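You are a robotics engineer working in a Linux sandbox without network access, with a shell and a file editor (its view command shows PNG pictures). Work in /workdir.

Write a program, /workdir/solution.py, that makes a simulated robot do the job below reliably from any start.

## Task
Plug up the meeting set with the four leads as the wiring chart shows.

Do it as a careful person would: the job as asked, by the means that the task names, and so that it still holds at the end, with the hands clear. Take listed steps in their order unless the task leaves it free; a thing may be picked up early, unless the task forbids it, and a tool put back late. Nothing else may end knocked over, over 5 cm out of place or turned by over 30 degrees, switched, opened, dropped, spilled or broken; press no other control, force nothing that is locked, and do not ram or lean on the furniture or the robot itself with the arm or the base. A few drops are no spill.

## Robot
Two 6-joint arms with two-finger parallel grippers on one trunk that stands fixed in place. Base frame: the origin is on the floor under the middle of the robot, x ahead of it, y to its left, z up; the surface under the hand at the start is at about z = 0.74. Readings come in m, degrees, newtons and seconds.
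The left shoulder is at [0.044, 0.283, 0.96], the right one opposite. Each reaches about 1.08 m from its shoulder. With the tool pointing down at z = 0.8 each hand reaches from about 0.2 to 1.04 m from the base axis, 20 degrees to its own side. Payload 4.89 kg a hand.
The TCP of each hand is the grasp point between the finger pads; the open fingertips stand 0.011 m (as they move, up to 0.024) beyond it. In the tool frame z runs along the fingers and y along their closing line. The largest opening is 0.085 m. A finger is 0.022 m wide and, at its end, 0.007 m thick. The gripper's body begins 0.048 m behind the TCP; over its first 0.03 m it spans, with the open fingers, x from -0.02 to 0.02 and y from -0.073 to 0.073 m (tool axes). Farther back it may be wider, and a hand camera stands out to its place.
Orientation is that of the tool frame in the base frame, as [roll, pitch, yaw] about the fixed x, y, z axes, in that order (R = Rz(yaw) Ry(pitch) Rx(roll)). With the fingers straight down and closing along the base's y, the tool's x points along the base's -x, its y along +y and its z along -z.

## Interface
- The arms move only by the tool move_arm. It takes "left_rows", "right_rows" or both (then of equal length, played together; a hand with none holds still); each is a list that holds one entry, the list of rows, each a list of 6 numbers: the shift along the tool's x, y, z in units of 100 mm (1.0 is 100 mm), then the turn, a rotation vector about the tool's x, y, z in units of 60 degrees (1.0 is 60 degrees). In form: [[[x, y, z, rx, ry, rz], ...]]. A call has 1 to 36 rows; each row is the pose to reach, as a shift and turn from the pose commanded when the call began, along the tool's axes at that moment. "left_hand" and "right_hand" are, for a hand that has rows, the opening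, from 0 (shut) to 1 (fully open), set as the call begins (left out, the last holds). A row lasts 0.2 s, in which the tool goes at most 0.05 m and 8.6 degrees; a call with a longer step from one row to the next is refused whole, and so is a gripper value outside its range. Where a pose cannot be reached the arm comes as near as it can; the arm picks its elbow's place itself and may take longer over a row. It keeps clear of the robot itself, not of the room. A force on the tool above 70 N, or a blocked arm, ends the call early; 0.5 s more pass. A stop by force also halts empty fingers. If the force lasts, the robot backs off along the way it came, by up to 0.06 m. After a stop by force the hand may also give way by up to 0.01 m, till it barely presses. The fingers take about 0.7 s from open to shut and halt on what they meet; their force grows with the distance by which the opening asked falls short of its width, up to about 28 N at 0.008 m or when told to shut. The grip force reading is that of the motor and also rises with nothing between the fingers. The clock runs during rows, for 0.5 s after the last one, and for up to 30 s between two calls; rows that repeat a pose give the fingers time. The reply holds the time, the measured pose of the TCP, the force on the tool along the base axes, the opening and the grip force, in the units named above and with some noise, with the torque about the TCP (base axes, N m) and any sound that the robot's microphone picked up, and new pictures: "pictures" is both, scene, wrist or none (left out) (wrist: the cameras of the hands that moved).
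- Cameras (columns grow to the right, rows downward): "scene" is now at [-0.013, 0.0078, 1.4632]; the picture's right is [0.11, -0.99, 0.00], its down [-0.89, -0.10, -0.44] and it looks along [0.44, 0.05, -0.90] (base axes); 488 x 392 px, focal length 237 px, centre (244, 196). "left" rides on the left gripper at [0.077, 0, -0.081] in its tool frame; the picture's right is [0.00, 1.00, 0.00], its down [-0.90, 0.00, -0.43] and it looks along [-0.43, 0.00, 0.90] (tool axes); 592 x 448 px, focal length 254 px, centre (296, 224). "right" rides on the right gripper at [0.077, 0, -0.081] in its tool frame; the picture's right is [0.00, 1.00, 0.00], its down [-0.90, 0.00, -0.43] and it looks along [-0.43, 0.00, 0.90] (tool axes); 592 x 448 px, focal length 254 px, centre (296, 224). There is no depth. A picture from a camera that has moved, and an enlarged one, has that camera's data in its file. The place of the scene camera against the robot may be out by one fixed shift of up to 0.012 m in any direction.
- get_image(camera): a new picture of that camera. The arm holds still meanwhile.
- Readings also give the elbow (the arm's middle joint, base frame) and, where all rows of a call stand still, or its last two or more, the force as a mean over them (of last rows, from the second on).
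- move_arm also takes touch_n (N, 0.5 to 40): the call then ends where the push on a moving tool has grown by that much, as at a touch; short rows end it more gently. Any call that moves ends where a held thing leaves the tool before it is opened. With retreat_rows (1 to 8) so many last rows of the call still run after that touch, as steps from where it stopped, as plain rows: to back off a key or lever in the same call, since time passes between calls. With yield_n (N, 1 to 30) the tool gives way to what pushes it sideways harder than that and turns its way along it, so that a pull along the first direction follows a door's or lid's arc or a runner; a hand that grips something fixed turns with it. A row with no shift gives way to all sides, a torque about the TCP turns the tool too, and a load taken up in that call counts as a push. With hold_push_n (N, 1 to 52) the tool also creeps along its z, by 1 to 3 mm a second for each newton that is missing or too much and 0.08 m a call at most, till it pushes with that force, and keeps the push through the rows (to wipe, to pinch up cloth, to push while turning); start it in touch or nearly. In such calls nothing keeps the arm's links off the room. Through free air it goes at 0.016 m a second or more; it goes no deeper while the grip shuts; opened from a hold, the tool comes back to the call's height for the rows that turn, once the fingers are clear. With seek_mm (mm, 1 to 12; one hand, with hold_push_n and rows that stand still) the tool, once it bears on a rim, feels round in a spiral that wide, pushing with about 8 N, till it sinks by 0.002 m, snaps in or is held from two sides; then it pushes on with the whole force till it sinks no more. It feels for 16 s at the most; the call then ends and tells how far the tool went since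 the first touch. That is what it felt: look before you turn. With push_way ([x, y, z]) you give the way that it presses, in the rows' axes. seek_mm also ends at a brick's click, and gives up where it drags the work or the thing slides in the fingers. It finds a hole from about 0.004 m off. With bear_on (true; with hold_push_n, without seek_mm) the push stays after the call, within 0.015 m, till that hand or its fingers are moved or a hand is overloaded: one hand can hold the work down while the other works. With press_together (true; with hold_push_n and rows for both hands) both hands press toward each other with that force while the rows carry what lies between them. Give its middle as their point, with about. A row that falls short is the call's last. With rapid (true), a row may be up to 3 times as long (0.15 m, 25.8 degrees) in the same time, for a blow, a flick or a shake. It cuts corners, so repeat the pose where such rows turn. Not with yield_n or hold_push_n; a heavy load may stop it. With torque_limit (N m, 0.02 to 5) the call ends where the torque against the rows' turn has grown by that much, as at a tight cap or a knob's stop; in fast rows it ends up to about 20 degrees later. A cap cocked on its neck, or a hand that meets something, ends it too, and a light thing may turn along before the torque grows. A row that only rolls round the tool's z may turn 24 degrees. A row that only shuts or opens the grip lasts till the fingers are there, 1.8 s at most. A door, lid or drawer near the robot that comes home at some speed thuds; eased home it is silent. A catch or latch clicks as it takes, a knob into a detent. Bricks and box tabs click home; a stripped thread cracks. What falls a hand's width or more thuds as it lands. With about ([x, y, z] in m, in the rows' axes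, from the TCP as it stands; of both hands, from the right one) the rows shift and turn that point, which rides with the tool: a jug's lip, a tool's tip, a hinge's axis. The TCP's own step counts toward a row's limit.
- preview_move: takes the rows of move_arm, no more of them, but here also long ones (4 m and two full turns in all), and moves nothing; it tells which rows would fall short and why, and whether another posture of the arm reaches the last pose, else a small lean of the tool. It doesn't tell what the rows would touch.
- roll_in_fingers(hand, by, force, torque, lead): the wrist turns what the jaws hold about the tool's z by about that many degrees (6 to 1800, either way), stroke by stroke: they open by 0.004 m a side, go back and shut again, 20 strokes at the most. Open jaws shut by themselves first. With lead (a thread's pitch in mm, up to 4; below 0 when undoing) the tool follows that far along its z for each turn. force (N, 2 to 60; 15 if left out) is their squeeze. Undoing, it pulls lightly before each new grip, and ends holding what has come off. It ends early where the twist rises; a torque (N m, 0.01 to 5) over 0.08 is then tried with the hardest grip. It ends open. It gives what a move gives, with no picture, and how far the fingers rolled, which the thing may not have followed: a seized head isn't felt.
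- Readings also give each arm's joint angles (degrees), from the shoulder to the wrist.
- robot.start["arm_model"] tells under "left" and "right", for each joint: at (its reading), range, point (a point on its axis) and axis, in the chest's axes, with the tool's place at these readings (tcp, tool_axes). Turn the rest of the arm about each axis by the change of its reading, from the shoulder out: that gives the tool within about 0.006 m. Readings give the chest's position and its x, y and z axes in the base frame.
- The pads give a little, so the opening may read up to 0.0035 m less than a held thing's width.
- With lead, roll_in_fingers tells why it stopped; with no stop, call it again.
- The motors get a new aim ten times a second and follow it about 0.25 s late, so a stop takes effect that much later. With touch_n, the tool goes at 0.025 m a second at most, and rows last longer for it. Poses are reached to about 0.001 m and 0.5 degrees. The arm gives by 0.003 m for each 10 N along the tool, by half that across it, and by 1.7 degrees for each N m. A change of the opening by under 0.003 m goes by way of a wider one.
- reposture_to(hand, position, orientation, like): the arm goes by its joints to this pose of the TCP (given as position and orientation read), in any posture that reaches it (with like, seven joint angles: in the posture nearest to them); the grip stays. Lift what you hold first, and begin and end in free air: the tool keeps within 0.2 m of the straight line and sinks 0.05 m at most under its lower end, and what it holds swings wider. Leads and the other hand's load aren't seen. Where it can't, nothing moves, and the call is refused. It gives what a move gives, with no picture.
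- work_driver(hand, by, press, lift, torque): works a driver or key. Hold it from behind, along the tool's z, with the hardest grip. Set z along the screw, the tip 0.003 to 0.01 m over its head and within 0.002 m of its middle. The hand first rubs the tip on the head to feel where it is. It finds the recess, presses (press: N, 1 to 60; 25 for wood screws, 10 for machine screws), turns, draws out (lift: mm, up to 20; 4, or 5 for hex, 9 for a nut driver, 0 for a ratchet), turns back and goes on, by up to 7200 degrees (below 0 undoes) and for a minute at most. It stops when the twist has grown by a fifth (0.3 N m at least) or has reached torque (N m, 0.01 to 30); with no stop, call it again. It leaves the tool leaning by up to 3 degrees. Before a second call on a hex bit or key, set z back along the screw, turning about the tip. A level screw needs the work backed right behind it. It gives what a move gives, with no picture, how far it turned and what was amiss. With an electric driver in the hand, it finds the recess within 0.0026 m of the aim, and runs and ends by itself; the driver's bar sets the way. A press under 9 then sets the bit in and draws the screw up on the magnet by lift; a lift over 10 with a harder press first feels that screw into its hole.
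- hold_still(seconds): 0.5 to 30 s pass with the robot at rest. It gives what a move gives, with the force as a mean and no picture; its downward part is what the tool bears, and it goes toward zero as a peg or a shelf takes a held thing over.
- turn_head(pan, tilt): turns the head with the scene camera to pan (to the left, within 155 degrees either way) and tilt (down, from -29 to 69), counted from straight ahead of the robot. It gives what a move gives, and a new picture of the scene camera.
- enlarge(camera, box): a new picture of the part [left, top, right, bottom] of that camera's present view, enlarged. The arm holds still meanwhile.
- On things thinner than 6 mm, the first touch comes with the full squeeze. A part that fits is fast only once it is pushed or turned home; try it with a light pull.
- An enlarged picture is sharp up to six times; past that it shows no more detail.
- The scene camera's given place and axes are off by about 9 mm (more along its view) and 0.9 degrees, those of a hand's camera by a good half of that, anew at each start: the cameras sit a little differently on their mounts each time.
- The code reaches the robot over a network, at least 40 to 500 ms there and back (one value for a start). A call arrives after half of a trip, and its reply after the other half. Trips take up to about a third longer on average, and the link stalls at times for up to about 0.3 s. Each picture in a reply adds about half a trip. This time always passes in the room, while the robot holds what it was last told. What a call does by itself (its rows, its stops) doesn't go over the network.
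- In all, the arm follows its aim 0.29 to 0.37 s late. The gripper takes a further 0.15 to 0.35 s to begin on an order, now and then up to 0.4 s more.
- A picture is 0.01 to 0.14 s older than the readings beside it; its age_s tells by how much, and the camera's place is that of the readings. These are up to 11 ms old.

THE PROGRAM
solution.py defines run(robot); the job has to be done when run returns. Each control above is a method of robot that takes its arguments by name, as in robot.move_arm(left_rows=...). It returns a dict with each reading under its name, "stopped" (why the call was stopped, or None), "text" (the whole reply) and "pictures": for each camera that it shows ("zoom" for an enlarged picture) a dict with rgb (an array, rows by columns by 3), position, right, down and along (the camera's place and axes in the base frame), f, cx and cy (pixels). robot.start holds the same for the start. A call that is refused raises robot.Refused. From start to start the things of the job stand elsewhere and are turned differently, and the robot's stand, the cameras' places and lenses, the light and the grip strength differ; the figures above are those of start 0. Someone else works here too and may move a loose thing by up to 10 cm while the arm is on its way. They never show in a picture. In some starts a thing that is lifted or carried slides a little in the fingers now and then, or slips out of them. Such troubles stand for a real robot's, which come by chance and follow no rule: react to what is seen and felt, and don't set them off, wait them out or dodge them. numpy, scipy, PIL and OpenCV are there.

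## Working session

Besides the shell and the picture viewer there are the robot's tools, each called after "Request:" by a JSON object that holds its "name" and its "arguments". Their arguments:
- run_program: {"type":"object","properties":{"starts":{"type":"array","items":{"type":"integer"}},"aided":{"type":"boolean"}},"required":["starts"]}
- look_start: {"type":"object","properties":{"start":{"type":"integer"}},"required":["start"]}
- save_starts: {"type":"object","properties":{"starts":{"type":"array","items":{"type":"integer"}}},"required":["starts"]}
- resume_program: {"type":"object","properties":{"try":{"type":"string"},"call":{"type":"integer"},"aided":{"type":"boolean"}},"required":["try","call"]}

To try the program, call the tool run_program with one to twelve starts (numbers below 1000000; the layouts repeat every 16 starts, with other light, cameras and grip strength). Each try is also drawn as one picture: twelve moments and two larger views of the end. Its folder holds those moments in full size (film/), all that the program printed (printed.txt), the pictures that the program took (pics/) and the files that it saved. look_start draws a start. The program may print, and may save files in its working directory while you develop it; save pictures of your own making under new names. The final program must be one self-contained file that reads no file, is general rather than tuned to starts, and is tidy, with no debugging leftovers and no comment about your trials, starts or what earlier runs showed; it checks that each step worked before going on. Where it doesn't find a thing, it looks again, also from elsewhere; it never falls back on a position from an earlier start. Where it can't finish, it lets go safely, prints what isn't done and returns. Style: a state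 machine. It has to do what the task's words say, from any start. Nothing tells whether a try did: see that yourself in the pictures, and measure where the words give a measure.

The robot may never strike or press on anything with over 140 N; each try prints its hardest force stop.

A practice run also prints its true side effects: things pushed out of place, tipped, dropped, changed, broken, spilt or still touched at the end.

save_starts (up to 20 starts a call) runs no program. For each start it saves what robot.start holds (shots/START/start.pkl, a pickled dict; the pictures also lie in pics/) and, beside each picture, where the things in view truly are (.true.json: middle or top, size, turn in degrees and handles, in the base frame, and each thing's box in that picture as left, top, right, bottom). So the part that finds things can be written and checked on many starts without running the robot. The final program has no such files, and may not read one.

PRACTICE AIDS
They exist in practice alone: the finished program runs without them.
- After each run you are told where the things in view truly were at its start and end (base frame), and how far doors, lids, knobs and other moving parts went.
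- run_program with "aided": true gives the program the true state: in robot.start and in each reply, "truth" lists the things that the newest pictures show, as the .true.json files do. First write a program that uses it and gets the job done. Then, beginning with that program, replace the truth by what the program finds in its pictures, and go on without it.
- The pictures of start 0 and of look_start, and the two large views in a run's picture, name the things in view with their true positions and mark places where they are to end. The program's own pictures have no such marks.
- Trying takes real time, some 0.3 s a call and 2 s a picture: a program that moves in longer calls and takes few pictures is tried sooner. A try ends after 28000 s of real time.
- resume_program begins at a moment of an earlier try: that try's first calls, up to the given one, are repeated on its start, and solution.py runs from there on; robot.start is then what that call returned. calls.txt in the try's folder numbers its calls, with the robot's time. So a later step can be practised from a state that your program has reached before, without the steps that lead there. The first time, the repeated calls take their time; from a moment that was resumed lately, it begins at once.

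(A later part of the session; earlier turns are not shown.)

```bash
cd /workdir && cat src/g_job.py
```

```text
# ---------------------------------------------------------------- the job

class State(Enum):
    FIND_SET = auto()
    CALIBRATE = auto()
    READ_CHART = auto()
    SURVEY = auto()
    LOOK_CLOSELY = auto()
    CHOOSE = auto()
    INSPECT = auto()
    GRASP = auto()
    CARRY = auto()
    ALIGN = auto()
    PUSH = auto()
    PRESS = auto()
    LAY_DOWN = auto()
    PINCH = auto()
    DRAW = auto()
    RELEASE = auto()
    RECOVER = auto()
    FINISH = auto()


class Job:
    """The state machine. Each state is the method of its name and gives the next state."""
    HEAD_POSES = ((0, 52), (12, 48), (-12, 56), (0, 42))
    # Yaw, lean, distance and place along the row for each look at the sockets.
    SOCKET_LOOKS = ((0, 20, 0.30, 0.0), (35, 15, 0.22, 0.05), (30, 35, 0.20, 0.0), (0, 35, 0.17, 0.0),
                    (-30, 35, 0.20, 0.0), (-35, 15, 0.22, -0.05), (0, 8, 0.20, 0.0))
    # Shift ahead, roll and dip: how a plug may lie otherwise than it seemed to.
    LIES = ((0.0, 0, 0), (0.006, 0, 0), (-0.006, 0, 0), (0.0, 0, 12), (0.0, 25, 0), (0.0, -25, 0), (0.0, 90, 0))
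    LEANS = (15.0, 8.0, 24.0, 0.0)
    # To the left and up: where a plug is aimed after each miss.
    SEARCH = ((0.0, 0.0), (0.0, 0.002), (0.0, -0.002), (0.0018, 0.0), (-0.0018, 0.0))
    MOST_ROUNDS = 45
    MOST_TROUBLES = 30

    def __init__(self, robot):
        self.rig = Rig(robot)
        self.row = None
        self.rows = {}
        self.desk = None
        self.plan = None
        self.held = None
        self.socket_row = None
        self.looked_closely = False
        self.in_doubt = False
        self.presses = Counter()
        self.rounds = 0
        self.troubles = 0

    def run(self):
        state = State.FIND_SET
        while state:
            try:
                state = getattr(self, state.name.lower())()
            except Trouble as trouble:
                print(f"{state.name.lower()}: {trouble}")
                self.troubles += 1
                if self.plan and state is not State.LAY_DOWN:
                    self.desk.note_setback(self.plan)
                state = State.LAY_DOWN if self.holds_plug() and state is not State.LAY_DOWN else State.RECOVER

    # -------- shared steps

    def above(self, pose):
        return pose.at_height(max(pose.place[2], (self.row.table if self.rows else NOMINAL_TABLE) + TRAVEL_HEIGHT))

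    def park(self, hands=HANDS):
        away = [hand for hand in hands if np.linalg.norm(self.rig.pose(hand).place - PARK[hand].place) > 0.02]
        if away:
            self.rig.move({hand: [self.above(self.rig.pose(hand)), PARK[hand]] for hand in away}, stride=0.045)

    def holds_plug(self):
        return self.held is not None and abs(self.rig.opening(self.plan.hand) - self.plan.end.plug.span) < 0.003

    def held_plug(self):
        plug, pose = self.held
        return plug.carried(pose, self.rig.pose(self.plan.hand))

    def measure_held(self, also=()):
        """See how the plug sits in the fingers. Gives the picture."""
        if not self.holds_plug():
            raise Trouble("the plug has slipped out")
        hand, guess = self.plan.hand, self.held_plug()
        view = self.rig.enlarge(hand, [*guess.surroundings(0.02), *also])
        plug, share = fit_plug(view, guess, np.array([0.004, 0.001, 0.004, 1.5, 15.0, 1.5]),
                               [(0.0, 0.0, dip) for dip in (0.0, -20.0, 20.0, -40.0, 40.0)], held=True)
        if share < 0.7:
            raise Trouble("the plug does not sit in the fingers as it should")
        self.held = plug, self.rig.pose(hand)
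        return view

    def hands_for(self, place):
        return HANDS if place[1] > 0.0 else HANDS[::-1]

    def can_take(self, plan, plug, play):
        """Whether the plan's hand, at its lean, can take this plug to the goal. Sets the grip."""
        row, end = self.rows[plan.hand], plan.end
        plan.grip = grip_on(plug, plan.lean, row, row.yaw + 70.0 * end.outward)
        held = between_fingers(plug, plan.grip)
        plan.run_up = self.desk.run_up(plug, plan.grip)
        path = [plan.grip, *carry_path(held, plan.grip, row, plan.goal, plan.run_up)]
        if plan.work is Work.SEAT:
            path.append(pose_that_brings(held, plan.grip, plug_at(row, end.socket, end.colour)))
        ends = plug.to_base(level_points([-TAIL, plug.nose - 0.012], [-0.003, 0.003]))
        return (self.desk.clear(ends, 0.0) and self.desk.fits(path, plug.width + 2 * play)
                and self.rig.reaches(plan.hand, [self.above(replace(plan.grip, lean=0.0)), *path, self.above(path[-1])]))

    def find_way(self, plan):
        """Fill in the hand and the poses of a plan. Tells whether there are any."""
        desk, end = self.desk, plan.end
        if plan.work is Work.FREE:
            for plan.hand in self.hands_for(plan.grip.place) if desk.fits([plan.grip, *plan.path], PINCH_OPENING) else ():
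                if self.rig.reaches(plan.hand, [self.above(plan.grip), plan.grip, *plan.path]):
                    return True
            return False
        if plan.work is Work.SEAT:
            plan.goal = plug_at(self.row, end.socket, end.colour, LOOK_GAP)
        ways = list(itertools.product(self.hands_for(end.plug.place + plan.goal.place), self.LEANS))
        first = desk.setbacks_at(end, end.plug.place) % len(ways)
        for plan.hand, plan.lean in ways[first:] + ways[:first]:
            if self.can_take(plan, end.plug, PLAY + 0.002):
                return True
        return False

    def shut_at_grip(self, leeway):
        """Come down to the plan's grip and shut the fingers. Gives their opening."""
        rig, plan = self.rig, self.plan
        rig.go(plan.hand, plan.grip, touch=7.0)
        if rig.pose(plan.hand).place[2] > plan.grip.place[2] + leeway:
            raise Trouble("something is under a finger")
        return rig.set_fingers(plan.hand, 0.0)

    def check_socket(self, socket):
        """Look from above whether a socket's plug is home. Gives a plan if it sits askew."""
        desk, hand = self.desk, "left" if SOCKET_PLACES[socket] > 0.0 else "right"
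        home = plug_at(self.rows[hand], socket, desk.wiring[socket])
        view = self.rig.enlarge(hand, home.surroundings(0.025))
        plug, share = fit_plug(view, home, np.array([0.005, 0.001, 0.0007, 1.0, 1.5, 1.5]))
        out, aside, low = (home.place - plug.place) @ home.axes
        askew = abs(wrap(plug.angles[0] - home.angles[0])) > 5.0
        if share > 0.8 and max(abs(aside), abs(low)) < 0.004 and out < 0.012:
            desk.seated.add(socket)
        if socket in desk.seated and share > 0.7 and (askew or out > 0.0028) and self.presses[socket] < 2:
            grip = grip_on(replace(home, place=home.along(-out)), self.LEANS[0], self.row, self.row.yaw)
            return Plan(Work.PRESS, End(home.colour, socket, plug), grip, hand=hand)
        if share < 0.2 or (share > 0.5 and out > 0.0028):
            desk.seated.discard(socket)
        return None

    # -------- getting to know the place

    def find_set(self):
        self.park()
        height = NOMINAL_TABLE + SOCKET_HEIGHT
        self.rig.turn_head(*self.HEAD_POSES[self.troubles % len(self.HEAD_POSES)])
        self.rig.fault["scene"], self.rows = np.zeros(7), {}
        view = self.rig.enlarge("scene", box_corners([0.38, -0.5, height], [0.8, 0.42, height]))
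        self.row = find_row(view, (0.35, -0.3), (0.8, 0.2), height, np.arange(-15.0, 15.1, 0.75))
        if not self.row:
            raise Trouble("the devices are not to be seen")
        return State.CALIBRATE

    def calibrate(self):
        rig, rows = self.rig, {}
        for hand in HANDS:
            row, pictures = self.row, []
            for yaw, lean, distance, along in self.SOCKET_LOOKS:
                target = row.to_base([0.0, (along + 0.015 * (self.troubles % 3)) * SIDE[hand], 0.0])
                rig.go(hand, aim(target, row.yaw + yaw * SIDE[hand], lean, distance), rest=2, look=True)
                pictures.append(rig.latest[hand])
                if len(pictures) == 1:
                    row = find_row(rig.view(hand), row.origin[:2] - 0.05, row.origin[:2] + 0.05, row.origin[2],
                                   row.yaw + np.arange(-4.0, 4.1, 1.0)) or row
            result = calibrate(pictures, row)
            if not result:
                raise Trouble("the pictures of the sockets do not agree")
            rig.fault[hand], rows[hand] = result
            self.park()
        true = Row(np.mean([row.origin for row in rows.values()], 0), np.mean([row.yaw for row in rows.values()]))
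        scene, swing = rig.view("scene"), true.axes @ self.row.axes.T
        shift = true.origin + swing @ (scene.place - self.row.origin) - scene.place
        rig.fault["scene"] = np.array([*shift @ scene.axes, *Rotation.from_matrix(swing).as_rotvec() @ scene.axes, 0.0])
        self.row, self.rows = true, rows
        return State.READ_CHART

    def read_chart(self):
        behind_row = self.row.to_base([[0.1, 0.38, 0.0], [0.1, -0.38, 0.0], [0.25, 0.38, 0.25], [0.25, -0.38, 0.25],
                                       [0.42, 0.0, 0.25]])
        wiring = read_chart(self.rig.enlarge("scene", behind_row), self.row)
        for hand in HANDS:
            if not wiring:
                self.rig.go(hand, aim(self.row.to_base([0.17, 0.0, 0.13]), self.row.yaw, 10.0, 0.36), rest=2, look=True)
                wiring = read_chart(self.rig.view(hand), self.row)
                self.park()
        if not wiring:
            raise Trouble("the chart cannot be read")
        self.desk = Desk(self.row, wiring)
        return State.SURVEY

    # -------- seeing what is left to do

    def halves(self):
        """The corners of the left and the right half of the table before the devices."""
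        return [self.row.to_base(box_corners([-0.30, -0.03 * SIDE[hand], -SOCKET_HEIGHT], [0.0, 0.38 * SIDE[hand], 0.01]))
                for hand in HANDS]

    def survey(self):
        self.plan = None
        self.in_doubt |= self.rig.heard("pop")
        if self.in_doubt or len(self.desk.seated) == len(self.desk.wiring):
            return State.LOOK_CLOSELY
        self.park()
        self.desk.update([self.rig.enlarge("scene", half) for half in self.halves()])
        self.looked_closely = False
        return State.CHOOSE

    def look_closely(self):
        self.plan = None
        self.park()
        aside = 0.17 + 0.025 * (self.troubles % 3)
        self.rig.move({hand: [Pose(self.row.to_base([-0.05, aside * SIDE[hand], 0.26]), self.row.yaw, -10.0)]
                       for hand in HANDS}, stride=0.045, rest=2)
        self.plan = next(filter(None, map(self.check_socket, range(len(SOCKET_PLACES)))), None)
        self.in_doubt = self.plan is not None
        if self.plan:
            return State.PRESS
        if len(self.desk.seated) == len(self.desk.wiring):
            return State.FINISH
        self.desk.update([self.rig.enlarge(hand, half) for hand, half in zip(HANDS, self.halves())])
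        self.looked_closely = True
        self.park()
        return State.CHOOSE

    def choose(self):
        plans = itertools.chain(self.desk.easy_plans(), self.desk.hard_plans() if self.looked_closely else ())
        self.plan = next(filter(self.find_way, plans), None)
        if not self.plan and not self.looked_closely:
            return State.LOOK_CLOSELY
        if not self.plan:
            raise Trouble("no loose end can be taken")
        self.rounds += 1
        if self.rounds > self.MOST_ROUNDS:
            return State.FINISH
        return State.PINCH if self.plan.work is Work.FREE else State.INSPECT

    # -------- taking a plug home

    def inspect(self):
        rig, plan, desk = self.rig, self.plan, self.desk
        hand, row, guess = plan.hand, self.rows[plan.hand], plan.end.plug
        rig.go(hand, self.above(replace(plan.grip, lean=0.0)), opening=guess.width + 2 * PLAY, stride=0.045, rest=2)
        view = rig.enlarge(hand, guess.surroundings(0.04))
        middle = row.to_local(guess.place)[:2]
        table = TableMap([view], row, middle - 0.07, middle + 0.07)
        near = [plug for plug in table.plugs(guess.colour, desk.seated_plugs())
                if np.linalg.norm(plug.place - guess.place) < 0.025]
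        if not near:
            raise Trouble("the plug is not where it was")
        plug, _ = fit_plug(view, near[0], np.array([0.01, 0.01, 0.002, 8.0, 2.0, 20.0]), self.LIES[:3])
        beside, over = crowding(plug, table, PLAY)
        if beside > 0.33 or over > 0.06:
            raise Trouble("another lead is in the fingers' way")
        if abs(wrap(plug.angles[0] - guess.angles[0])) > 60.0 or not self.can_take(plan, plug, PLAY):
            raise Trouble("the plug cannot be taken as it lies")
        rig.go(hand, plan.grip.shifted(0.045 * UP), rest=2)
        plug, share = fit_plug(rig.enlarge(hand, plug.surroundings(0.028)), plug,
                               np.array([0.005, 0.005, 0.003, 15.0, 10.0, 10.0]), self.LIES)
        if share < 0.5:
            raise Trouble("the plug does not show clearly")
        if plug.on_side and plan.work is Work.SEAT:
            plan.work, plan.goal = Work.SET_ASIDE, None
        plan.end.plug, plan.grip = plug, grip_on(plug, plan.lean, row, plan.grip.yaw)
        return State.GRASP

    def grasp(self):
        rig, plan = self.rig, self.plan
        hand, plug = plan.hand, plan.end.plug
        rig.go(hand, plan.grip.shifted(0.018 * UP), rest=0)
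        width = self.shut_at_grip(0.0045)
        if abs(width - plug.span) > 0.0018:
            raise Trouble(f"the fingers shut to {width * 1000:.1f} mm")
        self.held = between_fingers(plug, rig.pose(hand)), rig.pose(hand)
        return State.CARRY if plan.work is Work.SEAT else State.LAY_DOWN

    def carry(self):
        rig, plan = self.rig, self.plan
        hand, row = plan.hand, self.rows[plan.hand]
        goal = plug_at(row, plan.end.socket, plan.end.colour, LOOK_GAP)
        rig.go(hand, *carry_path(self.held_plug(), rig.pose(hand), row, goal, plan.run_up), stride=0.02, rest=2)
        return State.ALIGN

    def align(self):
        rig, plan = self.rig, self.plan
        hand, row, socket, colour = plan.hand, self.rows[plan.hand], plan.end.socket, plan.end.colour
        for _ in range(4):
            place = row.sockets()[socket]
            view = self.measure_held(also=place + box_corners(np.full(3, -0.01), np.full(3, 0.01)))
            ready, home = (pose_that_brings(*self.held, plug_at(row, socket, colour, gap)) for gap in (LOOK_GAP, None))
            if not -5.0 < home.lean < 42.0 or not self.desk.fits([ready, home], self.held[0].width + 0.006):
                raise Trouble("the plug has moved too far in the fingers")
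            if np.abs(ready.angles - rig.pose(hand).angles).max() < 5.0:
                seen = measure_socket(view, row, place)
                shift = seen[0] - place if seen and np.linalg.norm(seen[0] - place) < 0.0035 else 0.0
                self.socket_row = Row(row.origin + shift + row.axes[:, 1:] @ self.SEARCH[plan.misses], row.yaw)
                return State.PUSH
            rig.go(hand, ready, stride=0.01, rest=2)
        raise Trouble("the plug keeps turning in the fingers")

    def push(self):
        rig, plan = self.rig, self.plan
        hand, ahead = plan.hand, self.row.axes[:, 0]
        back, ready, home = (pose_that_brings(*self.held, plug_at(self.socket_row, plan.end.socket, plan.end.colour, gap))
                             for gap in (LOOK_GAP, PUSH_GAP, None))
        rig.settle(hand, ready)
        rig.heard("snap")
        rig.go(hand, rig.pose(hand).shifted((home.place - rig.pose(hand).place) @ ahead * ahead + 0.012 * ahead),
               stride=0.003, touch=20.0)
        if rig.heard("snap"):
            self.desk.seated.add(plan.end.socket)
            return State.RELEASE
        rig.go(hand, back, stride=0.01, rest=2)
        plan.misses += 1
        if plan.misses == len(self.SEARCH):
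            raise Trouble("the plug does not go home")
        return State.ALIGN

    def press(self):
        rig, plan = self.rig, self.plan
        self.presses[plan.end.socket] += 1
        self.park()
        rig.go(plan.hand, self.above(plan.grip), plan.grip.shifted(0.02 * UP), opening=plan.end.plug.width + 4 * PLAY)
        if abs(self.shut_at_grip(0.003) - plan.end.plug.width) > 0.003:
            raise Trouble("the fingers did not get the plug")
        rig.go(plan.hand, rig.pose(plan.hand).shifted(0.02 * self.row.axes[:, 0]), stride=0.003, touch=20.0)
        return State.RELEASE

    # -------- moving a plug to a better place

    def lay_down(self):
        rig, plan = self.rig, self.plan
        hand, row, start = plan.hand, self.rows[plan.hand], self.rig.pose(plan.hand)
        self.desk.moves[plan.end.socket] += 1
        plug = between_fingers(plan.end.plug, plan.grip).carried(plan.grip, start)
        others = (spot for spot, _ in self.desk.free_spots(plan.end, plug.place))
        for spot in itertools.chain([plan.goal] if plan.work is Work.SET_ASIDE and plan.goal else [], others):
            path = carry_path(plug, start, row, spot)
            if self.desk.fits(path[-2:], plug.width + 2 * PLAY) and rig.reaches(hand, path):
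                rig.go(hand, *path[:-1], path[-1].shifted(0.02 * UP), stride=0.02)
                rig.go(hand, path[-1].shifted(0.0005 * UP), touch=6.0)
                return State.RELEASE
        raise Trouble("there is no free place in reach")

    def pinch(self):
        rig, plan = self.rig, self.plan
        self.desk.moves[plan.end.socket] += 1
        rig.go(plan.hand, self.above(plan.grip), plan.grip.shifted(0.02 * UP), opening=PINCH_OPENING)
        if not 0.001 < self.shut_at_grip(0.003) < 2.6 * CABLE_RADIUS:
            raise Trouble("the fingers did not get the cable alone")
        return State.DRAW

    def draw(self):
        rig, plan = self.rig, self.plan
        rig.go(plan.hand, *plan.path[:-1], plan.path[-1].shifted(0.015 * UP), stride=0.012)
        rig.go(plan.hand, plan.path[-1], touch=6.0)
        return State.RELEASE

    # -------- letting go

    def release(self):
        rig, hand = self.rig, self.plan.hand
        self.held = None
        rig.set_fingers(hand, rig.opening(hand) + 0.009)
        rig.go(hand, rig.pose(hand).shifted(0.03 * UP - 0.004 * self.row.axes[:, 0]), stride=0.015, rest=0)
        return State.SURVEY

    def recover(self):
        """Let go, and bring both hands back by any way."""
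        rig, self.held, self.plan = self.rig, None, None
        for hand in HANDS:
            with suppress(Trouble):
                if rig.reading[hand + "_finger_force"] > 5.0:
                    rig.set_fingers(hand, rig.opening(hand) + 0.009)
                self.park([hand])
                continue
            with suppress(Trouble):
                rig.go(hand, self.above(rig.pose(hand)))
            with suppress(Trouble):
                rig.reposture(hand, PARK[hand])
        if self.troubles >= self.MOST_TROUBLES:
            return State.FINISH
        return State.SURVEY if self.desk else State.FIND_SET

    def finish(self):
        with suppress(Trouble):
            self.park()
        missing = [name for k, name in enumerate(SOCKET_NAMES) if not self.desk or k not in self.desk.seated]
        print("Not done: no plug is home in " + ", ".join(missing) + "." if missing else "All eight plugs are home.")


def run(robot):
    Job(robot).run()
```

```bash
cd /workdir && cat src/c_set.py src/d_plugs.py src/e_chart.py
```

```text
# ---------------------------------------------------------------- seeing the devices

def level_grid(low, high, z, step):
    """Points of a level plane; the array's rows run along x and its columns along y."""
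    x, y = np.meshgrid(np.arange(low[0], high[0], step), np.arange(low[1], high[1], step), indexing="ij")
    return np.stack([x, y, np.full_like(x, z)], -1)


def grey_of(view):
    return view.rgb.astype(np.float32).mean(2)


def find_row(view, low, high, height, yaws):
    """The row of devices whose hub lies between `low` and `high`, found by the pattern of
    its eight dark sockets, or None."""
    step, spare = 0.001, np.array([0.10, 0.31])
    corner = np.asarray(low) - spare
    best, best_score = None, 0.0
    for z in height + np.array([-0.012, -0.006, 0.0, 0.006, 0.012]):
        grid = level_grid(corner, np.asarray(high) + spare, z, step)
        pixels = view.project(grid)
        level = cv2.blur(view.sample(grey_of(view), pixels), (5, 2))
        flanks = [np.roll(level, shift, (0, 1)) for shift in ((0, 13), (0, -13), (11, 0), (11, 8), (11, -8))]
        around = np.min(flanks, 0)
        middle = np.maximum(np.roll(level, 2, 1), np.roll(level, -2, 1))
        dash = np.clip((around - middle) / (around + 15.0), 0.0, 0.4) * (view.margin(pixels) > 0)
        dash = cv2.blur(cv2.dilate(dash.astype(np.float32), np.ones((4, 5), np.uint8)), (3, 3))
        edge, count = np.round(spare / step).astype(int), np.round((np.asarray(high) - low) / step).astype(int)
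        for yaw in yaws:
            starts = edge + np.round(np.outer(SOCKET_PLACES, heading(yaw + 90.0)[:2]) / step).astype(int)
            each = np.stack([dash[i:i + count[0], j:j + count[1]] for i, j in starts])
            score = np.sqrt(each).mean(0)
            i, j = np.unravel_index(score.argmax(), score.shape)
            if score[i, j] > best_score and np.sum(each[:, i, j] > 0.08) >= 7:
                best_score = score[i, j]
                best = Row(view.on_level(pixels[edge[0] + i, edge[1] + j], height), float(yaw))
    return best if best_score > 0.38 else None


def measure_socket(view, row, near, half_width=0.021, half_height=0.014):
    """The middle of the dark opening near a point of the devices' faces and its width and
    height, or None."""
    step = 0.00025
    y, z = np.meshgrid(np.arange(-half_width, half_width, step), np.arange(-half_height, half_height, step))
    patch = near + np.stack([np.zeros_like(y), y, z], -1) @ row.axes.T
    pixels = view.project(patch)
    sight = row.axes.T @ (near - view.place)
    if sight[0] < 0.4 * np.linalg.norm(sight) or view.margin(view.project(near)) < 12:
        return None
    face = cv2.GaussianBlur(view.sample(grey_of(view), pixels), (0, 0), 1.0)
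    light = cv2.morphologyEx(face, cv2.MORPH_CLOSE, np.ones((45, 75), np.uint8))
    shade = face / (light + 1.0)
    darkest = np.percentile(shade, 2.5)
    if darkest > 0.7:
        return None
    count, labels, stats, _ = cv2.connectedComponentsWithStats((shade < (darkest + 0.92) / 2).astype(np.uint8))
    found = []
    for label in range(1, count):
        left, top, wide, high, area = stats[label]
        inside = left > 0 and top > 0 and left + wide < y.shape[1] and top + high < y.shape[0]
        if inside and 0.0095 < wide * step < 0.019 and 0.0035 < high * step < 0.012 and area > 0.72 * wide * high:
            blob = labels == label
            found.append((patch[blob].mean(0), np.sqrt(12.0) * np.array([y[blob].std(), z[blob].std()])))
    return min(found, key=lambda item: np.linalg.norm(item[0] - near), default=None)


FAULT_SPREAD = np.array([0.006, 0.006, 0.006, 0.012, 0.012, 0.012, 0.01])


def calibrate(pictures, row):
    """A hand camera's error and the row's true frame, from pictures of the sockets taken from
    several sides. Gives None if the pictures do not agree on them."""
    fault = np.zeros(7)
    for sweep in range(3):
        sightings = []
        for picture in pictures:
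            view = View(picture, fault)
            found = {k: measure_socket(view, row, place) for k, place in enumerate(row.sockets())}
            found = {k: item[0] for k, item in found.items() if item}
            if len(found) >= 2:
                sightings.append((picture, list(found), view.project(list(found.values()))))
        if len(sightings) < 4:
            return None

        def misses(values):
            sockets = Row(values[7:10], values[10]).sockets()
            errors = [(View(picture, values[:7]).project(sockets[ks]) - pixels).ravel() / 0.25
                      for picture, ks, pixels in sightings]
            return np.concatenate([*errors, values[:7] / FAULT_SPREAD])

        fit = least_squares(misses, [*fault, *row.origin, row.yaw], loss="soft_l1" if sweep == 0 else "cauchy",
                            x_scale=[*FAULT_SPREAD, 0.005, 0.005, 0.005, 1.0])
        fault, row = fit.x[:7], Row(fit.x[7:10], float(fit.x[10]))
    agreeing = np.abs(fit.fun[:-7]) < 2.5
    if agreeing.sum() < 44 or agreeing.mean() < 0.8:
        return None
    return fault, row


# ---------------------------------------------------------------- seeing the leads

BODY_LENGTH = 0.030
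BODY_ROUNDING = 0.002
BOOT_LENGTH = 0.010
BOOT_RADII = (0.00425, 0.00305)
TAIL = BODY_LENGTH / 2 + BOOT_LENGTH     # from the middle of the body to the bare cable
CABLE_RADIUS = 0.0024
CABLE_LENGTH = 0.325
BEND_RADIUS = 0.045                      # of the U to which a cable springs back
LINKS = 44                               # in the chain of points that stands for a cable
# Width and height of a plug's coloured body, and the length of its metal tip.
PLUG_SIZES = {"blue": (0.015, 0.013, 0.013), "yellow": (0.017, 0.011, 0.009),
              "red": (0.017, 0.011, 0.009), "green": (0.021, 0.012, 0.009)}


@dataclass(frozen=True, eq=False)
class Plug:
    """A plug: the middle of its body, and its axes (to the tip, across the broad side, up)."""
    colour: str
    place: np.ndarray
    axes: np.ndarray

    @property
    def half(self):
        return np.array([BODY_LENGTH, *PLUG_SIZES[self.colour][:2]]) / 2

    @property
    def width(self):
        return PLUG_SIZES[self.colour][0]

    @property
    def on_side(self):
        return abs(self.angles[2]) > 45.0

    @property
    def span(self):
        """What the fingers shut on if they take it from above."""
        return PLUG_SIZES[self.colour][int(self.on_side)]

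    @property
    def nose(self):
        """From the middle of the body to the end of the tip."""
        return BODY_LENGTH / 2 + PLUG_SIZES[self.colour][2]

    @cached_property
    def angles(self):
        """Heading, dip of the tip, and roll."""
        yaw, dip, roll = Rotation.from_matrix(self.axes).as_euler("ZYX", degrees=True)
        return np.array([yaw, dip, wrap(2 * roll) / 2])

    def to_base(self, local):
        return self.place + np.asarray(local, float) @ self.axes.T

    def along(self, distance):
        return self.place + distance * self.axes[:, 0]

    def changed(self, by):
        """Shifted and turned (in radians) in its own axes."""
        return Plug(self.colour, self.to_base(by[:3]), self.axes @ Rotation.from_rotvec(by[3:]).as_matrix())

    def carried(self, start, end):
        """Where it is once the tool that holds it has gone from one pose to another."""
        swing = end.axes @ start.axes.T
        return Plug(self.colour, end.place + swing @ (self.place - start.place), swing @ self.axes)

    def surroundings(self, reach):
        return self.place + box_corners(-np.full(3, reach), np.full(3, reach))


def distance_to_segment(points, start, end):
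    span = end - start
    share = np.clip((points - start) @ span / max(span @ span, 1e-12), 0.0, 1.0)
    return np.linalg.norm(points - start - share[..., None] * span, axis=-1)


def rings(*pairs):
    """Points on circles about a plug's axis, each given by its place along it and its radius."""
    angles = np.linspace(0.0, 2 * np.pi, 24, endpoint=False)
    return np.array([[x, radius * np.cos(a), radius * np.sin(a)] for x, radius in pairs for a in angles])


BALL = rings(*((np.sin(a), np.cos(a)) for a in np.radians(np.arange(-90, 91, 22.5))))


def rim_of(plug, view, points):
    """The outline in a view of a convex part of a plug, in the plug's axes: points along it,
    their outward directions, and a test for points that the part hides or backs."""
    hull = points[cv2.convexHull(view.project(plug.to_base(points)).astype(np.float32), returnPoints=False)[:, 0]]
    eye = (view.place - plug.place) @ plug.axes
    spans = np.roll(hull, -1, 0) - hull
    normals = np.cross(hull - eye, spans)
    lengths = np.linalg.norm(normals, axis=1) + 1e-15
    normals *= (np.sign(normals @ (eye - points.mean(0))) / lengths)[:, None]
    way = np.concatenate([[0.0], np.cumsum(lengths)]) / np.linalg.norm(eye)
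    side, share = np.divmod(np.interp(np.arange(0.0003, way[-1], 0.0006), way, np.arange(len(way))), 1.0)
    side = side.astype(int)
    return (hull[side] + share[:, None] * spans[side], normals[side],
            lambda others: np.all((others - eye) @ normals.T < 0.0003, axis=1))


def outline_of(plug, view, held):
    """Points of a plug's body and boot, in its own axes, that make its outline in a view, and
    for each the picture's step for a metre outward. Held, the pads hide its upper sides."""
    rear = -BODY_LENGTH / 2
    corners = box_corners(BODY_ROUNDING - plug.half, plug.half - BODY_ROUNDING)
    body, body_out, in_body = rim_of(plug, view, (corners[:, None] + BODY_ROUNDING * BALL).reshape(-1, 3))
    boot, boot_out, in_boot = rim_of(plug, view, rings((rear, BOOT_RADII[0]), (rear - BOOT_LENGTH, BOOT_RADII[1])))
    *_, in_cable = rim_of(plug, view, rings((rear - BOOT_LENGTH, CABLE_RADIUS), (rear - 0.03, 0.004)))
    by_pads = (np.abs(body[:, 1]) > plug.width / 2 - 0.003) & ((body[:, 2] > -0.002) | (body[:, 0] > -0.0128))
    on_body = ~in_boot(body) & ~in_cable(body) & ~(held & by_pads)
    on_boot = ~in_body(boot) & ~in_cable(boot)
    points = np.concatenate([body[on_body], boot[on_boot]])
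    outward = np.concatenate([body_out[on_body], boot_out[on_boot]])
    return points, (view.project(plug.to_base(points + 0.001 * outward)) - view.project(plug.to_base(points))) / 0.001


def edges_of(plug, view, tint, others, reach, held):
    """The outline's points at which the colour ends within `reach`, their outward steps, the
    pixels where it ends, and the number of points tried. Points under other leads are left out."""
    points, steps = outline_of(plug, view, held)
    pixels = view.project(plug.to_base(points))
    offsets = np.linspace(-reach, reach, 41)
    profiles = view.sample(tint, pixels[:, None] + offsets[:, None] * steps[:, None])
    level = np.maximum(0.5 * (profiles.max(1) + profiles.min(1)), 0.4)
    falls = (profiles[:, :-1] >= level[:, None]) & (profiles[:, 1:] < level[:, None])
    nearest = np.where(falls, np.abs(offsets[:-1]), np.inf).argmin(1)
    each = np.arange(len(points))
    inner, outer = profiles[each, nearest], profiles[each, nearest + 1]
    offset = offsets[nearest] + (offsets[1] - offsets[0]) * (inner - level) / np.maximum(inner - outer, 1e-6)
    ends = pixels + offset[:, None] * steps
    hidden = (view.sample(others, np.stack([pixels, ends + 0.0006 * steps])) > 0.45) & (not held)
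    found = falls[each, nearest] & (np.ptp(profiles, axis=1) > 0.3) & (view.margin(pixels) > 3) & ~hidden[1]
    return points[found], steps[found], ends[found], len(points) - 0.6 * np.sum(hidden.any(0) & ~found)


def fit_plug(view, guess, spread, starts=((0.0, 0.0, 0.0),), held=False):
    """The pose at which a plug's outline lies best on its colour's edge, and the share of the
    outline that does. `spread` tells how far it may be from the guess: three shifts and three
    turns in its own axes. The search begins at each shift ahead, roll and dip in `starts`.
    A seventh unknown is how far the fingers' shade draws the colour's edge inward."""
    spread = np.array([*spread[:3], *np.radians(spread[3:]), 0.0003 if held else 0.00001])
    tint = view.tints[guess.colour]
    others = np.max([view.tints[colour] for colour in COLOURS if colour != guess.colour], 0)

    def gaps(change, points, steps, pixels, _):
        offsets = view.project(guess.changed(change[:6]).to_base(points)) - pixels
        return np.sum(offsets * steps, 1) / np.sum(steps ** 2, 1) - change[6]

    def misses(change, edges, scale):
        off = gaps(change, *edges) / scale
        return np.concatenate([np.sign(off) * np.sqrt(np.log1p(off ** 2)), change / spread])

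    def fitted(change):
        for reach in (0.006, 0.004, 0.003, 0.002, 0.0012, 0.0012):
            edges = edges_of(guess.changed(change[:6]), view, tint, others, reach, held)
            change = least_squares(misses, change, x_scale=spread, max_nfev=6, args=(edges, reach / 5)).x
        return guess.changed(change[:6]), np.exp(-(gaps(change, *edges) / 0.0005) ** 2).sum() / edges[3]

    best = guess, 0.0
    for ahead, roll, dip in starts:
        if best[1] < 0.94:
            plug, share = fitted(np.array([ahead, 0.0, 0.0, np.radians(roll), np.radians(dip), 0.0, 0.0]))
            best = (plug, share) if share > best[1] + 0.03 else best
    return best


def lying(colour, place, yaw, row):
    """A plug that lies flat on the table under a point."""
    return Plug(colour, np.array([*place[:2], row.table + PLUG_SIZES[colour][1] / 2]), turn("z", yaw))


def level_points(along, across):
    return np.array(list(itertools.product(along, across, [0.0])))


class TableMap:
    """The leads' colours on the table before the devices, seen from above in the row's frame."""
    STEP = 0.001

    def __init__(self, views, row, low=(-0.36, -0.42), high=(0.02, 0.42)):
        self.views, self.row, self.low = views, row, np.array(low)
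        self.level = row.table + 0.006
        self.points = row.to_base(level_grid(low, high, self.level - row.origin[2], self.STEP))
        self.tints = {colour: np.zeros(self.points.shape[:2], np.float32) for colour in COLOURS}
        best = np.zeros(self.points.shape[:2])
        for view in views:
            pixels = view.project(self.points)
            margin = view.margin(pixels)
            for colour, tint in self.tints.items():
                tint[margin > best] = view.sample(view.tints[colour], pixels)[margin > best]
            best = np.maximum(best, margin)
        self.others = {but: np.max([self.tints[colour] for colour in COLOURS if colour != but], 0)
                       for but in (*COLOURS, None)}
        self.cable_from = cache(self.cable_from)

    def at(self, image, points):
        cells = (self.row.to_local(points)[..., :2] - self.low) / self.STEP
        return ndimage.map_coordinates(image, np.moveaxis(cells, -1, 0), order=1, mode="constant")

    def shows_at(self, point):
        """Where the map shows a point that is above the table."""
        view = max(self.views, key=lambda view: view.margin(view.project(point)))
        return view.on_level(view.project(point), self.level)

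    def cover(self, points, but=None):
        """The share of these points that leads lie on, but for the lead of one colour."""
        return float(np.mean(self.at(self.others[but], points) > 0.45))

    def covers(self, colour, cable):
        """Whether the lead of this colour shows on top of a cable."""
        return self.at(self.tints[colour], np.linspace(cable[:-1], cable[1:], 5)).max() > 0.55

    def plugs(self, colour, besides):
        """What looks like a plug of this colour, the likeliest first, besides the known ones."""
        known = [self.shows_at(plug.place) for plug in besides if plug.colour == colour]
        bridged = cv2.morphologyEx(self.tints[colour], cv2.MORPH_CLOSE, cv2.getStructuringElement(cv2.MORPH_ELLIPSE, (9, 9)))
        tint = np.maximum(self.tints[colour], np.minimum(bridged, self.others[colour]))
        width = PLUG_SIZES[colour][0]
        thick = cv2.distanceTransform((tint > 0.45).astype(np.uint8), cv2.DIST_L2, 5) * self.STEP
        labels, count = ndimage.label(thick > 0.0046)
        broad = cv2.dilate((thick > 0.017).astype(np.uint8), np.ones((61, 61), np.uint8)) > 0
        body = level_points(np.linspace(-0.013, 0.013, 7), np.linspace(0.002 - width / 2, width / 2 - 0.002, 4))
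        boot = level_points(np.linspace(-0.028, -0.020, 4), [-0.001, 0.001])
        beside = level_points(np.linspace(-0.012, 0.012, 5), [-0.005 - width / 2, 0.005 + width / 2])
        shoulders = level_points([-0.021, -0.024], [-0.008, 0.008])
        ahead = level_points([0.020, 0.023, 0.026], [-0.005, 0.0, 0.005])
        cables = [np.array([[-TAIL - way, bend * way ** 2 / 2, 0.0] for way in (0.012, 0.020, 0.028)])
                  for bend in np.linspace(-24.0, 24.0, 7)]
        yaws = np.arange(0.0, 360.0, 7.5)
        turns = np.array([turn("z", yaw) for yaw in yaws])
        found = []
        for label in range(1, count + 1):
            core = (labels == label) & ~broad
            if core.sum() < 12:
                continue
            middles = self.points[core][::max(2, core.sum() // 100)]
            shares = [self.at(tint, middles[:, None, None] + np.einsum("yij,pj->ypi", turns, part)).mean(-1)
                      for part in (body, boot, beside, shoulders, ahead, *cables)]
            score = np.tensordot([1.0, 0.3, -0.6, -0.3, -0.4], shares[:5], 1) + 0.4 * np.max(shares[5:], 0)
            for _ in range(2):
                i, k = np.unravel_index(score.argmax(), score.shape)
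                if score[i, k] > 0.75 and all(np.linalg.norm(middles[i] - place) > 0.018 for place in known):
                    found.append((score[i, k], lying(colour, middles[i], yaws[k], self.row)))
                ends = middles[i] + np.outer([-0.025, 0.015], turns[k][:, 0])
                score[distance_to_segment(middles, *ends) < 0.011] = 0.0
        return [plug for _, plug in sorted(found, key=lambda item: -item[0])]

    def cable_from(self, plug):
        """Points a link apart along the cable that leaves a plug, as far as it is long."""
        gain = np.maximum(cv2.GaussianBlur(self.tints[plug.colour], (0, 0), 1.5), 0.2 * self.others[plug.colour])
        bends = np.radians(np.arange(-27.0, 28.0, 9.0))
        paths = self.shows_at(plug.along(-TAIL))[None, None]
        ways, scores = np.radians([plug.angles[0] + 180.0]), np.zeros(1)
        for _ in range(LINKS):
            ways = (ways[:, None] + bends).ravel()
            links = CABLE_LENGTH / LINKS * np.stack([np.cos(ways), np.sin(ways), 0.0 * ways], 1)
            ends = np.repeat(paths[:, -1], len(bends), 0) + links
            scores = (scores[:, None] - 1.2 * bends ** 2).ravel() + self.at(gain, ends) + self.at(gain, ends - links / 2)
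            order = np.argsort(-scores)
            cells = np.round(np.column_stack([ends[order, :2] / 0.002, ways[order] / 0.15])) @ [1e8, 1e4, 1.0]
            keep = order[np.sort(np.unique(cells, return_index=True)[1])[:400]]
            paths = np.concatenate([paths[keep // len(bends)], ends[keep, None]], 1)
            ways, scores = ways[keep], scores[keep]
        return paths[0]


# ---------------------------------------------------------------- reading the chart

def read_chart(view, row):
    """The lead's colour for each socket, or None. The chart draws the devices in the order in
    which they stand, so a line across its eight upright strokes meets the colours in turn."""
    pixels = np.stack(np.meshgrid(np.arange(view.size[0]), np.arange(view.size[1])), -1) + 0.5
    beyond_row = row.to_local(view.on_level(pixels, row.table))[..., 0] > 0.08
    strokes = np.stack([cv2.morphologyEx(view.tints[colour], cv2.MORPH_TOPHAT, np.ones((1, 21), np.uint8))
                        for colour in COLOURS]) * beyond_row
    colour_at = np.where(strokes.max(0) > 0.3, strokes.argmax(0) + 1, 0).astype(np.uint8)
    pale = view.rgb.min(2)
    paper = pale > 0.6 * np.percentile(pale, 90)
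    columns = np.arange(view.size[0])
    votes = Counter()
    for slope, level in itertools.product(np.arange(-0.3, 0.31, 0.05), range(0, view.size[1], 2)):
        rows = np.clip(np.round(level + slope * (columns - view.size[0] / 2)).astype(int), 0, view.size[1] - 1)
        line = colour_at[rows, columns]
        starts = np.flatnonzero((line[1:] != line[:-1]) & (line[1:] > 0)) + 1
        for first in range(len(starts) - 7):
            met = starts[first:first + 8]
            twice_each = np.all(np.bincount(line[met], minlength=5)[1:] == 2)
            evenly = np.diff(met).max() < 3.5 * np.diff(met).min()
            if twice_each and evenly and paper[rows, columns][met[0]:met[-1]].mean() > 0.6:
                votes[tuple(COLOURS[k - 1] for k in line[met])] += 1
    if not votes:
        return None
    wiring, count = votes.most_common(1)[0]
    if count < 10 or count < 0.7 * sum(votes.values()):
        return None
    upright = view.axes[:, 0] @ row.axes[:, 1] < 0.0
    return wiring if upright else wiring[::-1]
```

```bash
cd /workdir && cat dev/sim.py dev/hook.py build.sh; wc -l dev/world.py dev/fake.py; cat dev/ed.py
```

```text
"""python3 dev/sim.py NAME SRCDIR seeds... : episodes in my own model"""
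import os; os.environ['OMP_NUM_THREADS']=os.environ['OPENBLAS_NUM_THREADS']='1'
import sys,glob,time,shutil,signal; sys.path.insert(0,'/workdir/dev')
from fake import *
cv2.setNumThreads(1)
def episode(job):
    name,code,seed=job; d='/workdir/dev/sim/%s/s%d'%(name,seed); shutil.rmtree(d,ignore_errors=True); os.makedirs(d); os.chdir(d)
    t=time.process_time(); w=make(seed); g={'__name__':'__main__'}; exec(code,g); shortcuts(g,w); exec(open('/workdir/dev/hook.py').read(),g)
    g['_print0']=lambda *a,**k: k and print(*a,**k); g['_save']=lambda *a,**k: None
    r=Fake(w,np.random.default_rng(seed+7),float(os.environ.get('SLIP',0.04))); err=''
    def late(*a): raise TimeoutError('late')
    signal.signal(signal.SIGALRM,late); signal.alarm(480)
    try: g['run'](r)
    except Exception as e: err=repr(e)
    signal.alarm(0)
    cv2.imwrite('end.jpg',w.top()); J=g['_J']['job']; txt=open('log.txt').read()
    s='%d %s home %d rounds %d troubles %d free %d aside %d pops %d slips %d cpu %.0f steps %d %s'%(seed,'ok' if len(w.seated)==8 else 'FAIL',len(w.seated),J.rounds,J.troubles,txt.count('\nPINCH'),txt.count(' SET_ASIDE '),txt.count('pop'),r.slips,time.process_time()-t,w.steps,err)
    open('result.txt','w').write(s+'\n')
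    if len(w.seated)==8 and J.rounds<12 and not os.environ.get('KEEP'):
        for f in sorted(glob.glob('desk*.pkl')): os.remove(f)
    return s
if __name__=='__main__':
    from multiprocessing import Pool
    name,src=sys.argv[1:3]; code=''.join(open(f).read() for f in sorted(glob.glob(src+'/[a-z]_*.py')))
    seeds=[k for a in sys.argv[3:] for k in (range(*map(int,a.split(':'))) if ':' in a else [int(a)])]
    with Pool(int(os.environ.get('J',2)),maxtasksperchild=1) as p:
        for s in p.imap_unordered(episode,[(name,code,k) for k in seeds]): print(s,flush=True)


# ======== development hook
import time as _time, traceback as _tb, pickle as _pk
np.set_printoptions(suppress=True, linewidth=200, precision=4)
_LOG = None
_J = {}
def log(*a):
    global _LOG
    if _LOG is None: _LOG = open('log.txt', 'w')
    print(*a, file=_LOG, flush=True)
_print0 = print
def print(*a, **k):
    if k or a[0].startswith(('All', 'Not')): _print0(*a, **k)
def _pl(p, row=None):
    if p is None: return 'None'
    row = row or _J['job'].row
    return '%s %s %s' % (p.colour, np.round(row.to_local(p.place) * 1000, 1), np.round(p.angles, 1))
def _save(view, tag, draw=None):
    im = np.ascontiguousarray(view.rgb[:, :, ::-1])
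    if draw: draw(im)
    cv2.imwrite('v%04d_%s.jpg' % (_J['job'].rig.robot.n, tag), im, [cv2.IMWRITE_JPEG_QUALITY, 88])
_fit0 = fit_plug
def fit_plug(view, guess, spread, *a, **k):
    p, sh = _fit0(view, guess, spread, *a, **k)
    c = (p.place - guess.place) @ guess.axes
    log('      fit %s share %.2f  change %s %s' % (_pl(p), sh, np.round(c * 1000, 1), np.round(Rotation.from_matrix(guess.axes.T @ p.axes).as_rotvec(degrees=True), 1)))
    def draw(im):
        for u, v in view.project(p.to_base(outline_of(p, view, k.get('held', False))[0]))[::2]: cv2.circle(im, (int(u), int(v)), 1, (255, 0, 255), -1)
        cv2.putText(im, '%d %s %.2f' % (_J['job'].rig.robot.n, _J['state'], sh), (4, 24), 0, 0.8, (0, 255, 255), 2)
    if _J['state'] != 'look_closely' or 0.2 < sh < 0.8: _save(view, _J['state'], draw)
    return p, sh
_ms0 = measure_socket
def measure_socket(view, row, near, *a, **k):
    r = _ms0(view, row, near, *a, **k)
    if _J['state'] == 'align': log('      socket', r and (np.round((r[0] - near) @ row.axes * 1000, 1), np.round(r[1] * 1000, 1)))
    return r
def _map_image(job):
    d = job.desk; tm = d.map
    im = np.zeros(tm.points.shape[:2] + (3,), np.uint8); best = np.zeros(im.shape[:2])
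    for v in tm.views:
        px = v.project(tm.points); m = v.margin(px)
        im[m > best] = v.sample(v.rgb, px)[m > best]; best = np.maximum(best, m)
    im = np.ascontiguousarray(im[::-1, ::-1, ::-1])
    def P(p):
        c = (d.row.to_local(p)[:2] - tm.low) / tm.STEP
        return int(im.shape[1] - 1 - c[1]), int(im.shape[0] - 1 - c[0])
    for e in d.ends:
        if e.plug: cv2.arrowedLine(im, P(e.plug.place), P(e.plug.along(0.035)), (255, 255, 255), 1)
    pl = job.plan
    if pl and pl.work is Work.SEAT and pl.end.colour in d.leads and hasattr(d, 'forecast'):
        nx = d.forecast.seated(d.leads[pl.end.colour], pl.end.socket)
        for p in nx.cable: cv2.circle(im, P(p), 1, (255, 255, 255), -1)
        for k in nx.loose: cv2.circle(im, P(nx.plugs[k].place), 7, (255, 255, 255), 1)
    if pl:
        if pl.work is Work.FREE:
            e = pl.end
            for p in tm.cable_from(e.partner or e.plug): cv2.circle(im, P(p), 1, (255, 0, 255), -1)
            cv2.arrowedLine(im, P(pl.grip.place), P(pl.path[-1].place), (255, 0, 255), 2, tipLength=0.1)
        else: cv2.arrowedLine(im, P(pl.end.plug.place), P(pl.goal.place), (255, 0, 255), 2, tipLength=0.1)
    cv2.putText(im, '%d %s %s' % (job.rig.robot.n, pl.work.name if pl else '-', pl.hand[0] if pl else ''), (4, im.shape[0] - 10), 0, 1.0, (0, 255, 255), 2)
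    cv2.imwrite('map%04d.jpg' % job.rig.robot.n, im, [cv2.IMWRITE_JPEG_QUALITY, 88])
class _Spy:
    def __init__(self, robot):
        self.r = robot; self.n = 0; self.t = 0; self.truth = robot.start.get('truth')
    def __getattr__(self, name):
        f = getattr(self.r, name)
        if not callable(f) or name == 'Refused': return f
        def g(**k):
            rep = f(**k); self.n += 1; self.t = rep.get('t', self.t)
            if name == 'move_arm':
                s = '    #%d t%.1f' % (self.n, self.t)
                for h in HANDS:
                    if h + '_rows' in k:
                        P = np.array(rep[h + '_position']); row = _J['job'].rows.get(h) or _J['job'].row
                        s += ' %s n%d %s %s F%s w%.1f g%.0f' % (h[0], len(k[h + '_rows'][0]), np.round((row.to_local(P) if row else P) * 1000, 1), rep[h + '_orientation'], np.round(rep.get(h + '_mean force', rep[h + '_ft_force']), 1), rep[h + '_gripper_width'] * 1000, rep[h + '_finger_force'])
                s += ' ' + ' '.join('%s=%.2f' % (a, b) for a, b in k.items() if not a.endswith('_rows') and a != 'pictures')
                for l in rep['text'].splitlines():
                    if l.startswith('heard') or 'reach' in l or 'seek' in l or 'felt' in l: s += ' | ' + l[:200]
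                if rep['stopped']: s += ' | ' + ('touch' if 'as was asked' in rep['stopped'] else 'STOP ' + rep['stopped'][:130])
                log(s)
            elif name == 'preview_move':
                log('    #%d preview %s' % (self.n, rep['text'][:160].replace('\n', ' ') if 'fall short' in rep['text'] else 'ok'))
            else:
                log('    #%d %s %s' % (self.n, name, k.get('camera', '')), *[l for l in rep['text'].splitlines() if l.startswith('heard')])
            if rep.get('truth') and name == 'enlarge' and _J['job'].plan:
                j = _J['job']
                for x in rep['truth']:
                    if x['name'] == j.plan.end.colour + ' plug':
                        log('      truth', np.round(j.row.to_local(x['centre']) * 1000), 'yaw', wrap(x['yaw'] + 90), 'tilt', x['tilt'], x['foot_top_z'])
            return rep
        return g
def _wrap(name):
    f = getattr(Job, name)
    def g(self):
        _J['state'] = name
        t = _time.process_time(); log('%s (t=%.0f)' % (name.upper(), self.rig.robot.t))
        if name == 'choose':
            log('  seated', sorted(self.desk.seated))
            for e in self.desk.ends: log('  end', e.socket, _pl(e.plug))
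            if hasattr(self.desk, 'orders'): log('  costs', [(round(float(c), 1), ''.join(map(str, o))) for c, o in self.desk.orders()[:4]], [a[0] + '<' + b[0] for a, b in self.desk.pile], 'taking', {e.socket: round(self.desk.taking_cost(e), 1) for e in self.desk.ends if e.plug})
            d = self.desk; _pk.dump(([(v.picture, self.rig.fault[c]) for v, c in zip(d.map.views, HANDS if self.looked_closely else ('scene', 'scene'))], (d.row.origin, d.row.yaw), d.wiring, d.seated, d.setbacks, dict(d.moves)), open('desk%04d.pkl' % self.rig.robot.n, 'wb'))
        try: r = f(self)
        except Trouble as e:
            log('  !! ', name, e)
            if name == 'choose': _map_image(self)
            raise
        if name == 'choose':
            p = self.plan
            if p: log('  plan #%d' % self.rig.robot.n, p.work.name, p.end.socket, _pl(p.end.plug), p.hand, p.lean, 'yaw %.0f' % p.grip.yaw, 'run-up %.3f' % p.run_up if getattr(p, 'run_up', 0) else '')
            _map_image(self)
        if name == 'push' and r is State.RELEASE:
            pl = self.held_plug(); h = plug_at(self.socket_row, self.plan.end.socket, pl.colour)
            log('  HOME', self.plan.end.socket, pl.colour, 'misses', self.plan.misses, np.round((pl.along(0.02) - h.along(0.02)) * 1000, 1))
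        if name == 'push' and r is State.ALIGN: log('  MISS', self.plan.end.socket)
        if name == 'calibrate':
            for h in self.rows: log('  ', h, self.rows[h], self.rig.fault[h])
        if name == 'finish': log('  END', self.desk and sorted(self.desk.seated), 'rounds', self.rounds, 'troubles', self.troubles, 'calls', self.rig.robot.n, 't %.0f' % self.rig.robot.t)
        if _time.process_time() - t > 4: log('  cpu %.1f' % (_time.process_time() - t))
        return r
    setattr(Job, name, g)
for _s in State: _wrap(_s.name.lower())
def run(robot):
    job = _J['job'] = Job(_Spy(robot))
    try: job.run()
    except Exception: log(_tb.format_exc()); raise
#!/bin/bash
cd /workdir
cat src/*.py > solution.py
for f in "$@"; do cat dev/$f.py >> solution.py; done
python3 -m py_compile solution.py && wc -l solution.py
  170 dev/world.py
  114 dev/fake.py
  284 total
A,B,C,D,E,F,G=['/workdir/src/'+f for f in ('a_head.py','b_rig.py','c_set.py','d_plugs.py','e_chart.py','f_plan.py','g_job.py')]
def sub(f,a,b,n=1):
    s=open(f).read(); assert s.count(a)>=1,(f,a); assert n==0 or s.count(a)==1,('many',a); open(f,'w').write(s.replace(a,b))
def cut(f,a,z,b):
    s=open(f).read(); i=s.index(a); j=s.index(z,i) if z else len(s); open(f,'w').write(s[:i]+b+s[j:])
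```

```bash
cd /workdir && ./build.sh hook && diff -r src dev/src_n1 && echo same; cat dev/brief.sh
```

```text
1774 solution.py
same
#!/bin/bash
for d in "$@"; do echo "== $d: $(grep -E '^  plan|!!|MISS|  END|Traceback|Error|STOP|pop|thud' $d/log.txt | awk '
/^  plan/ {printf "%s%s%s%s ", ($3=="SEAT"?"":$3 ":"), substr($5,1,1), $4, ($0 ~ /run-up/ ? "^" : ""); next}
/!!/ {sub(/^ *!! */,""); printf "[%s] ", $0; next}
/MISS/ {printf "MISS "; next}
/END/ {printf "| %s", $0; next}
/pop/ {printf "POP(%s) ", $1; next}
/thud/ {printf "THUD(%s) ", $1; next}
{printf "{%s} ", substr($0,1,150)}')"; done
```

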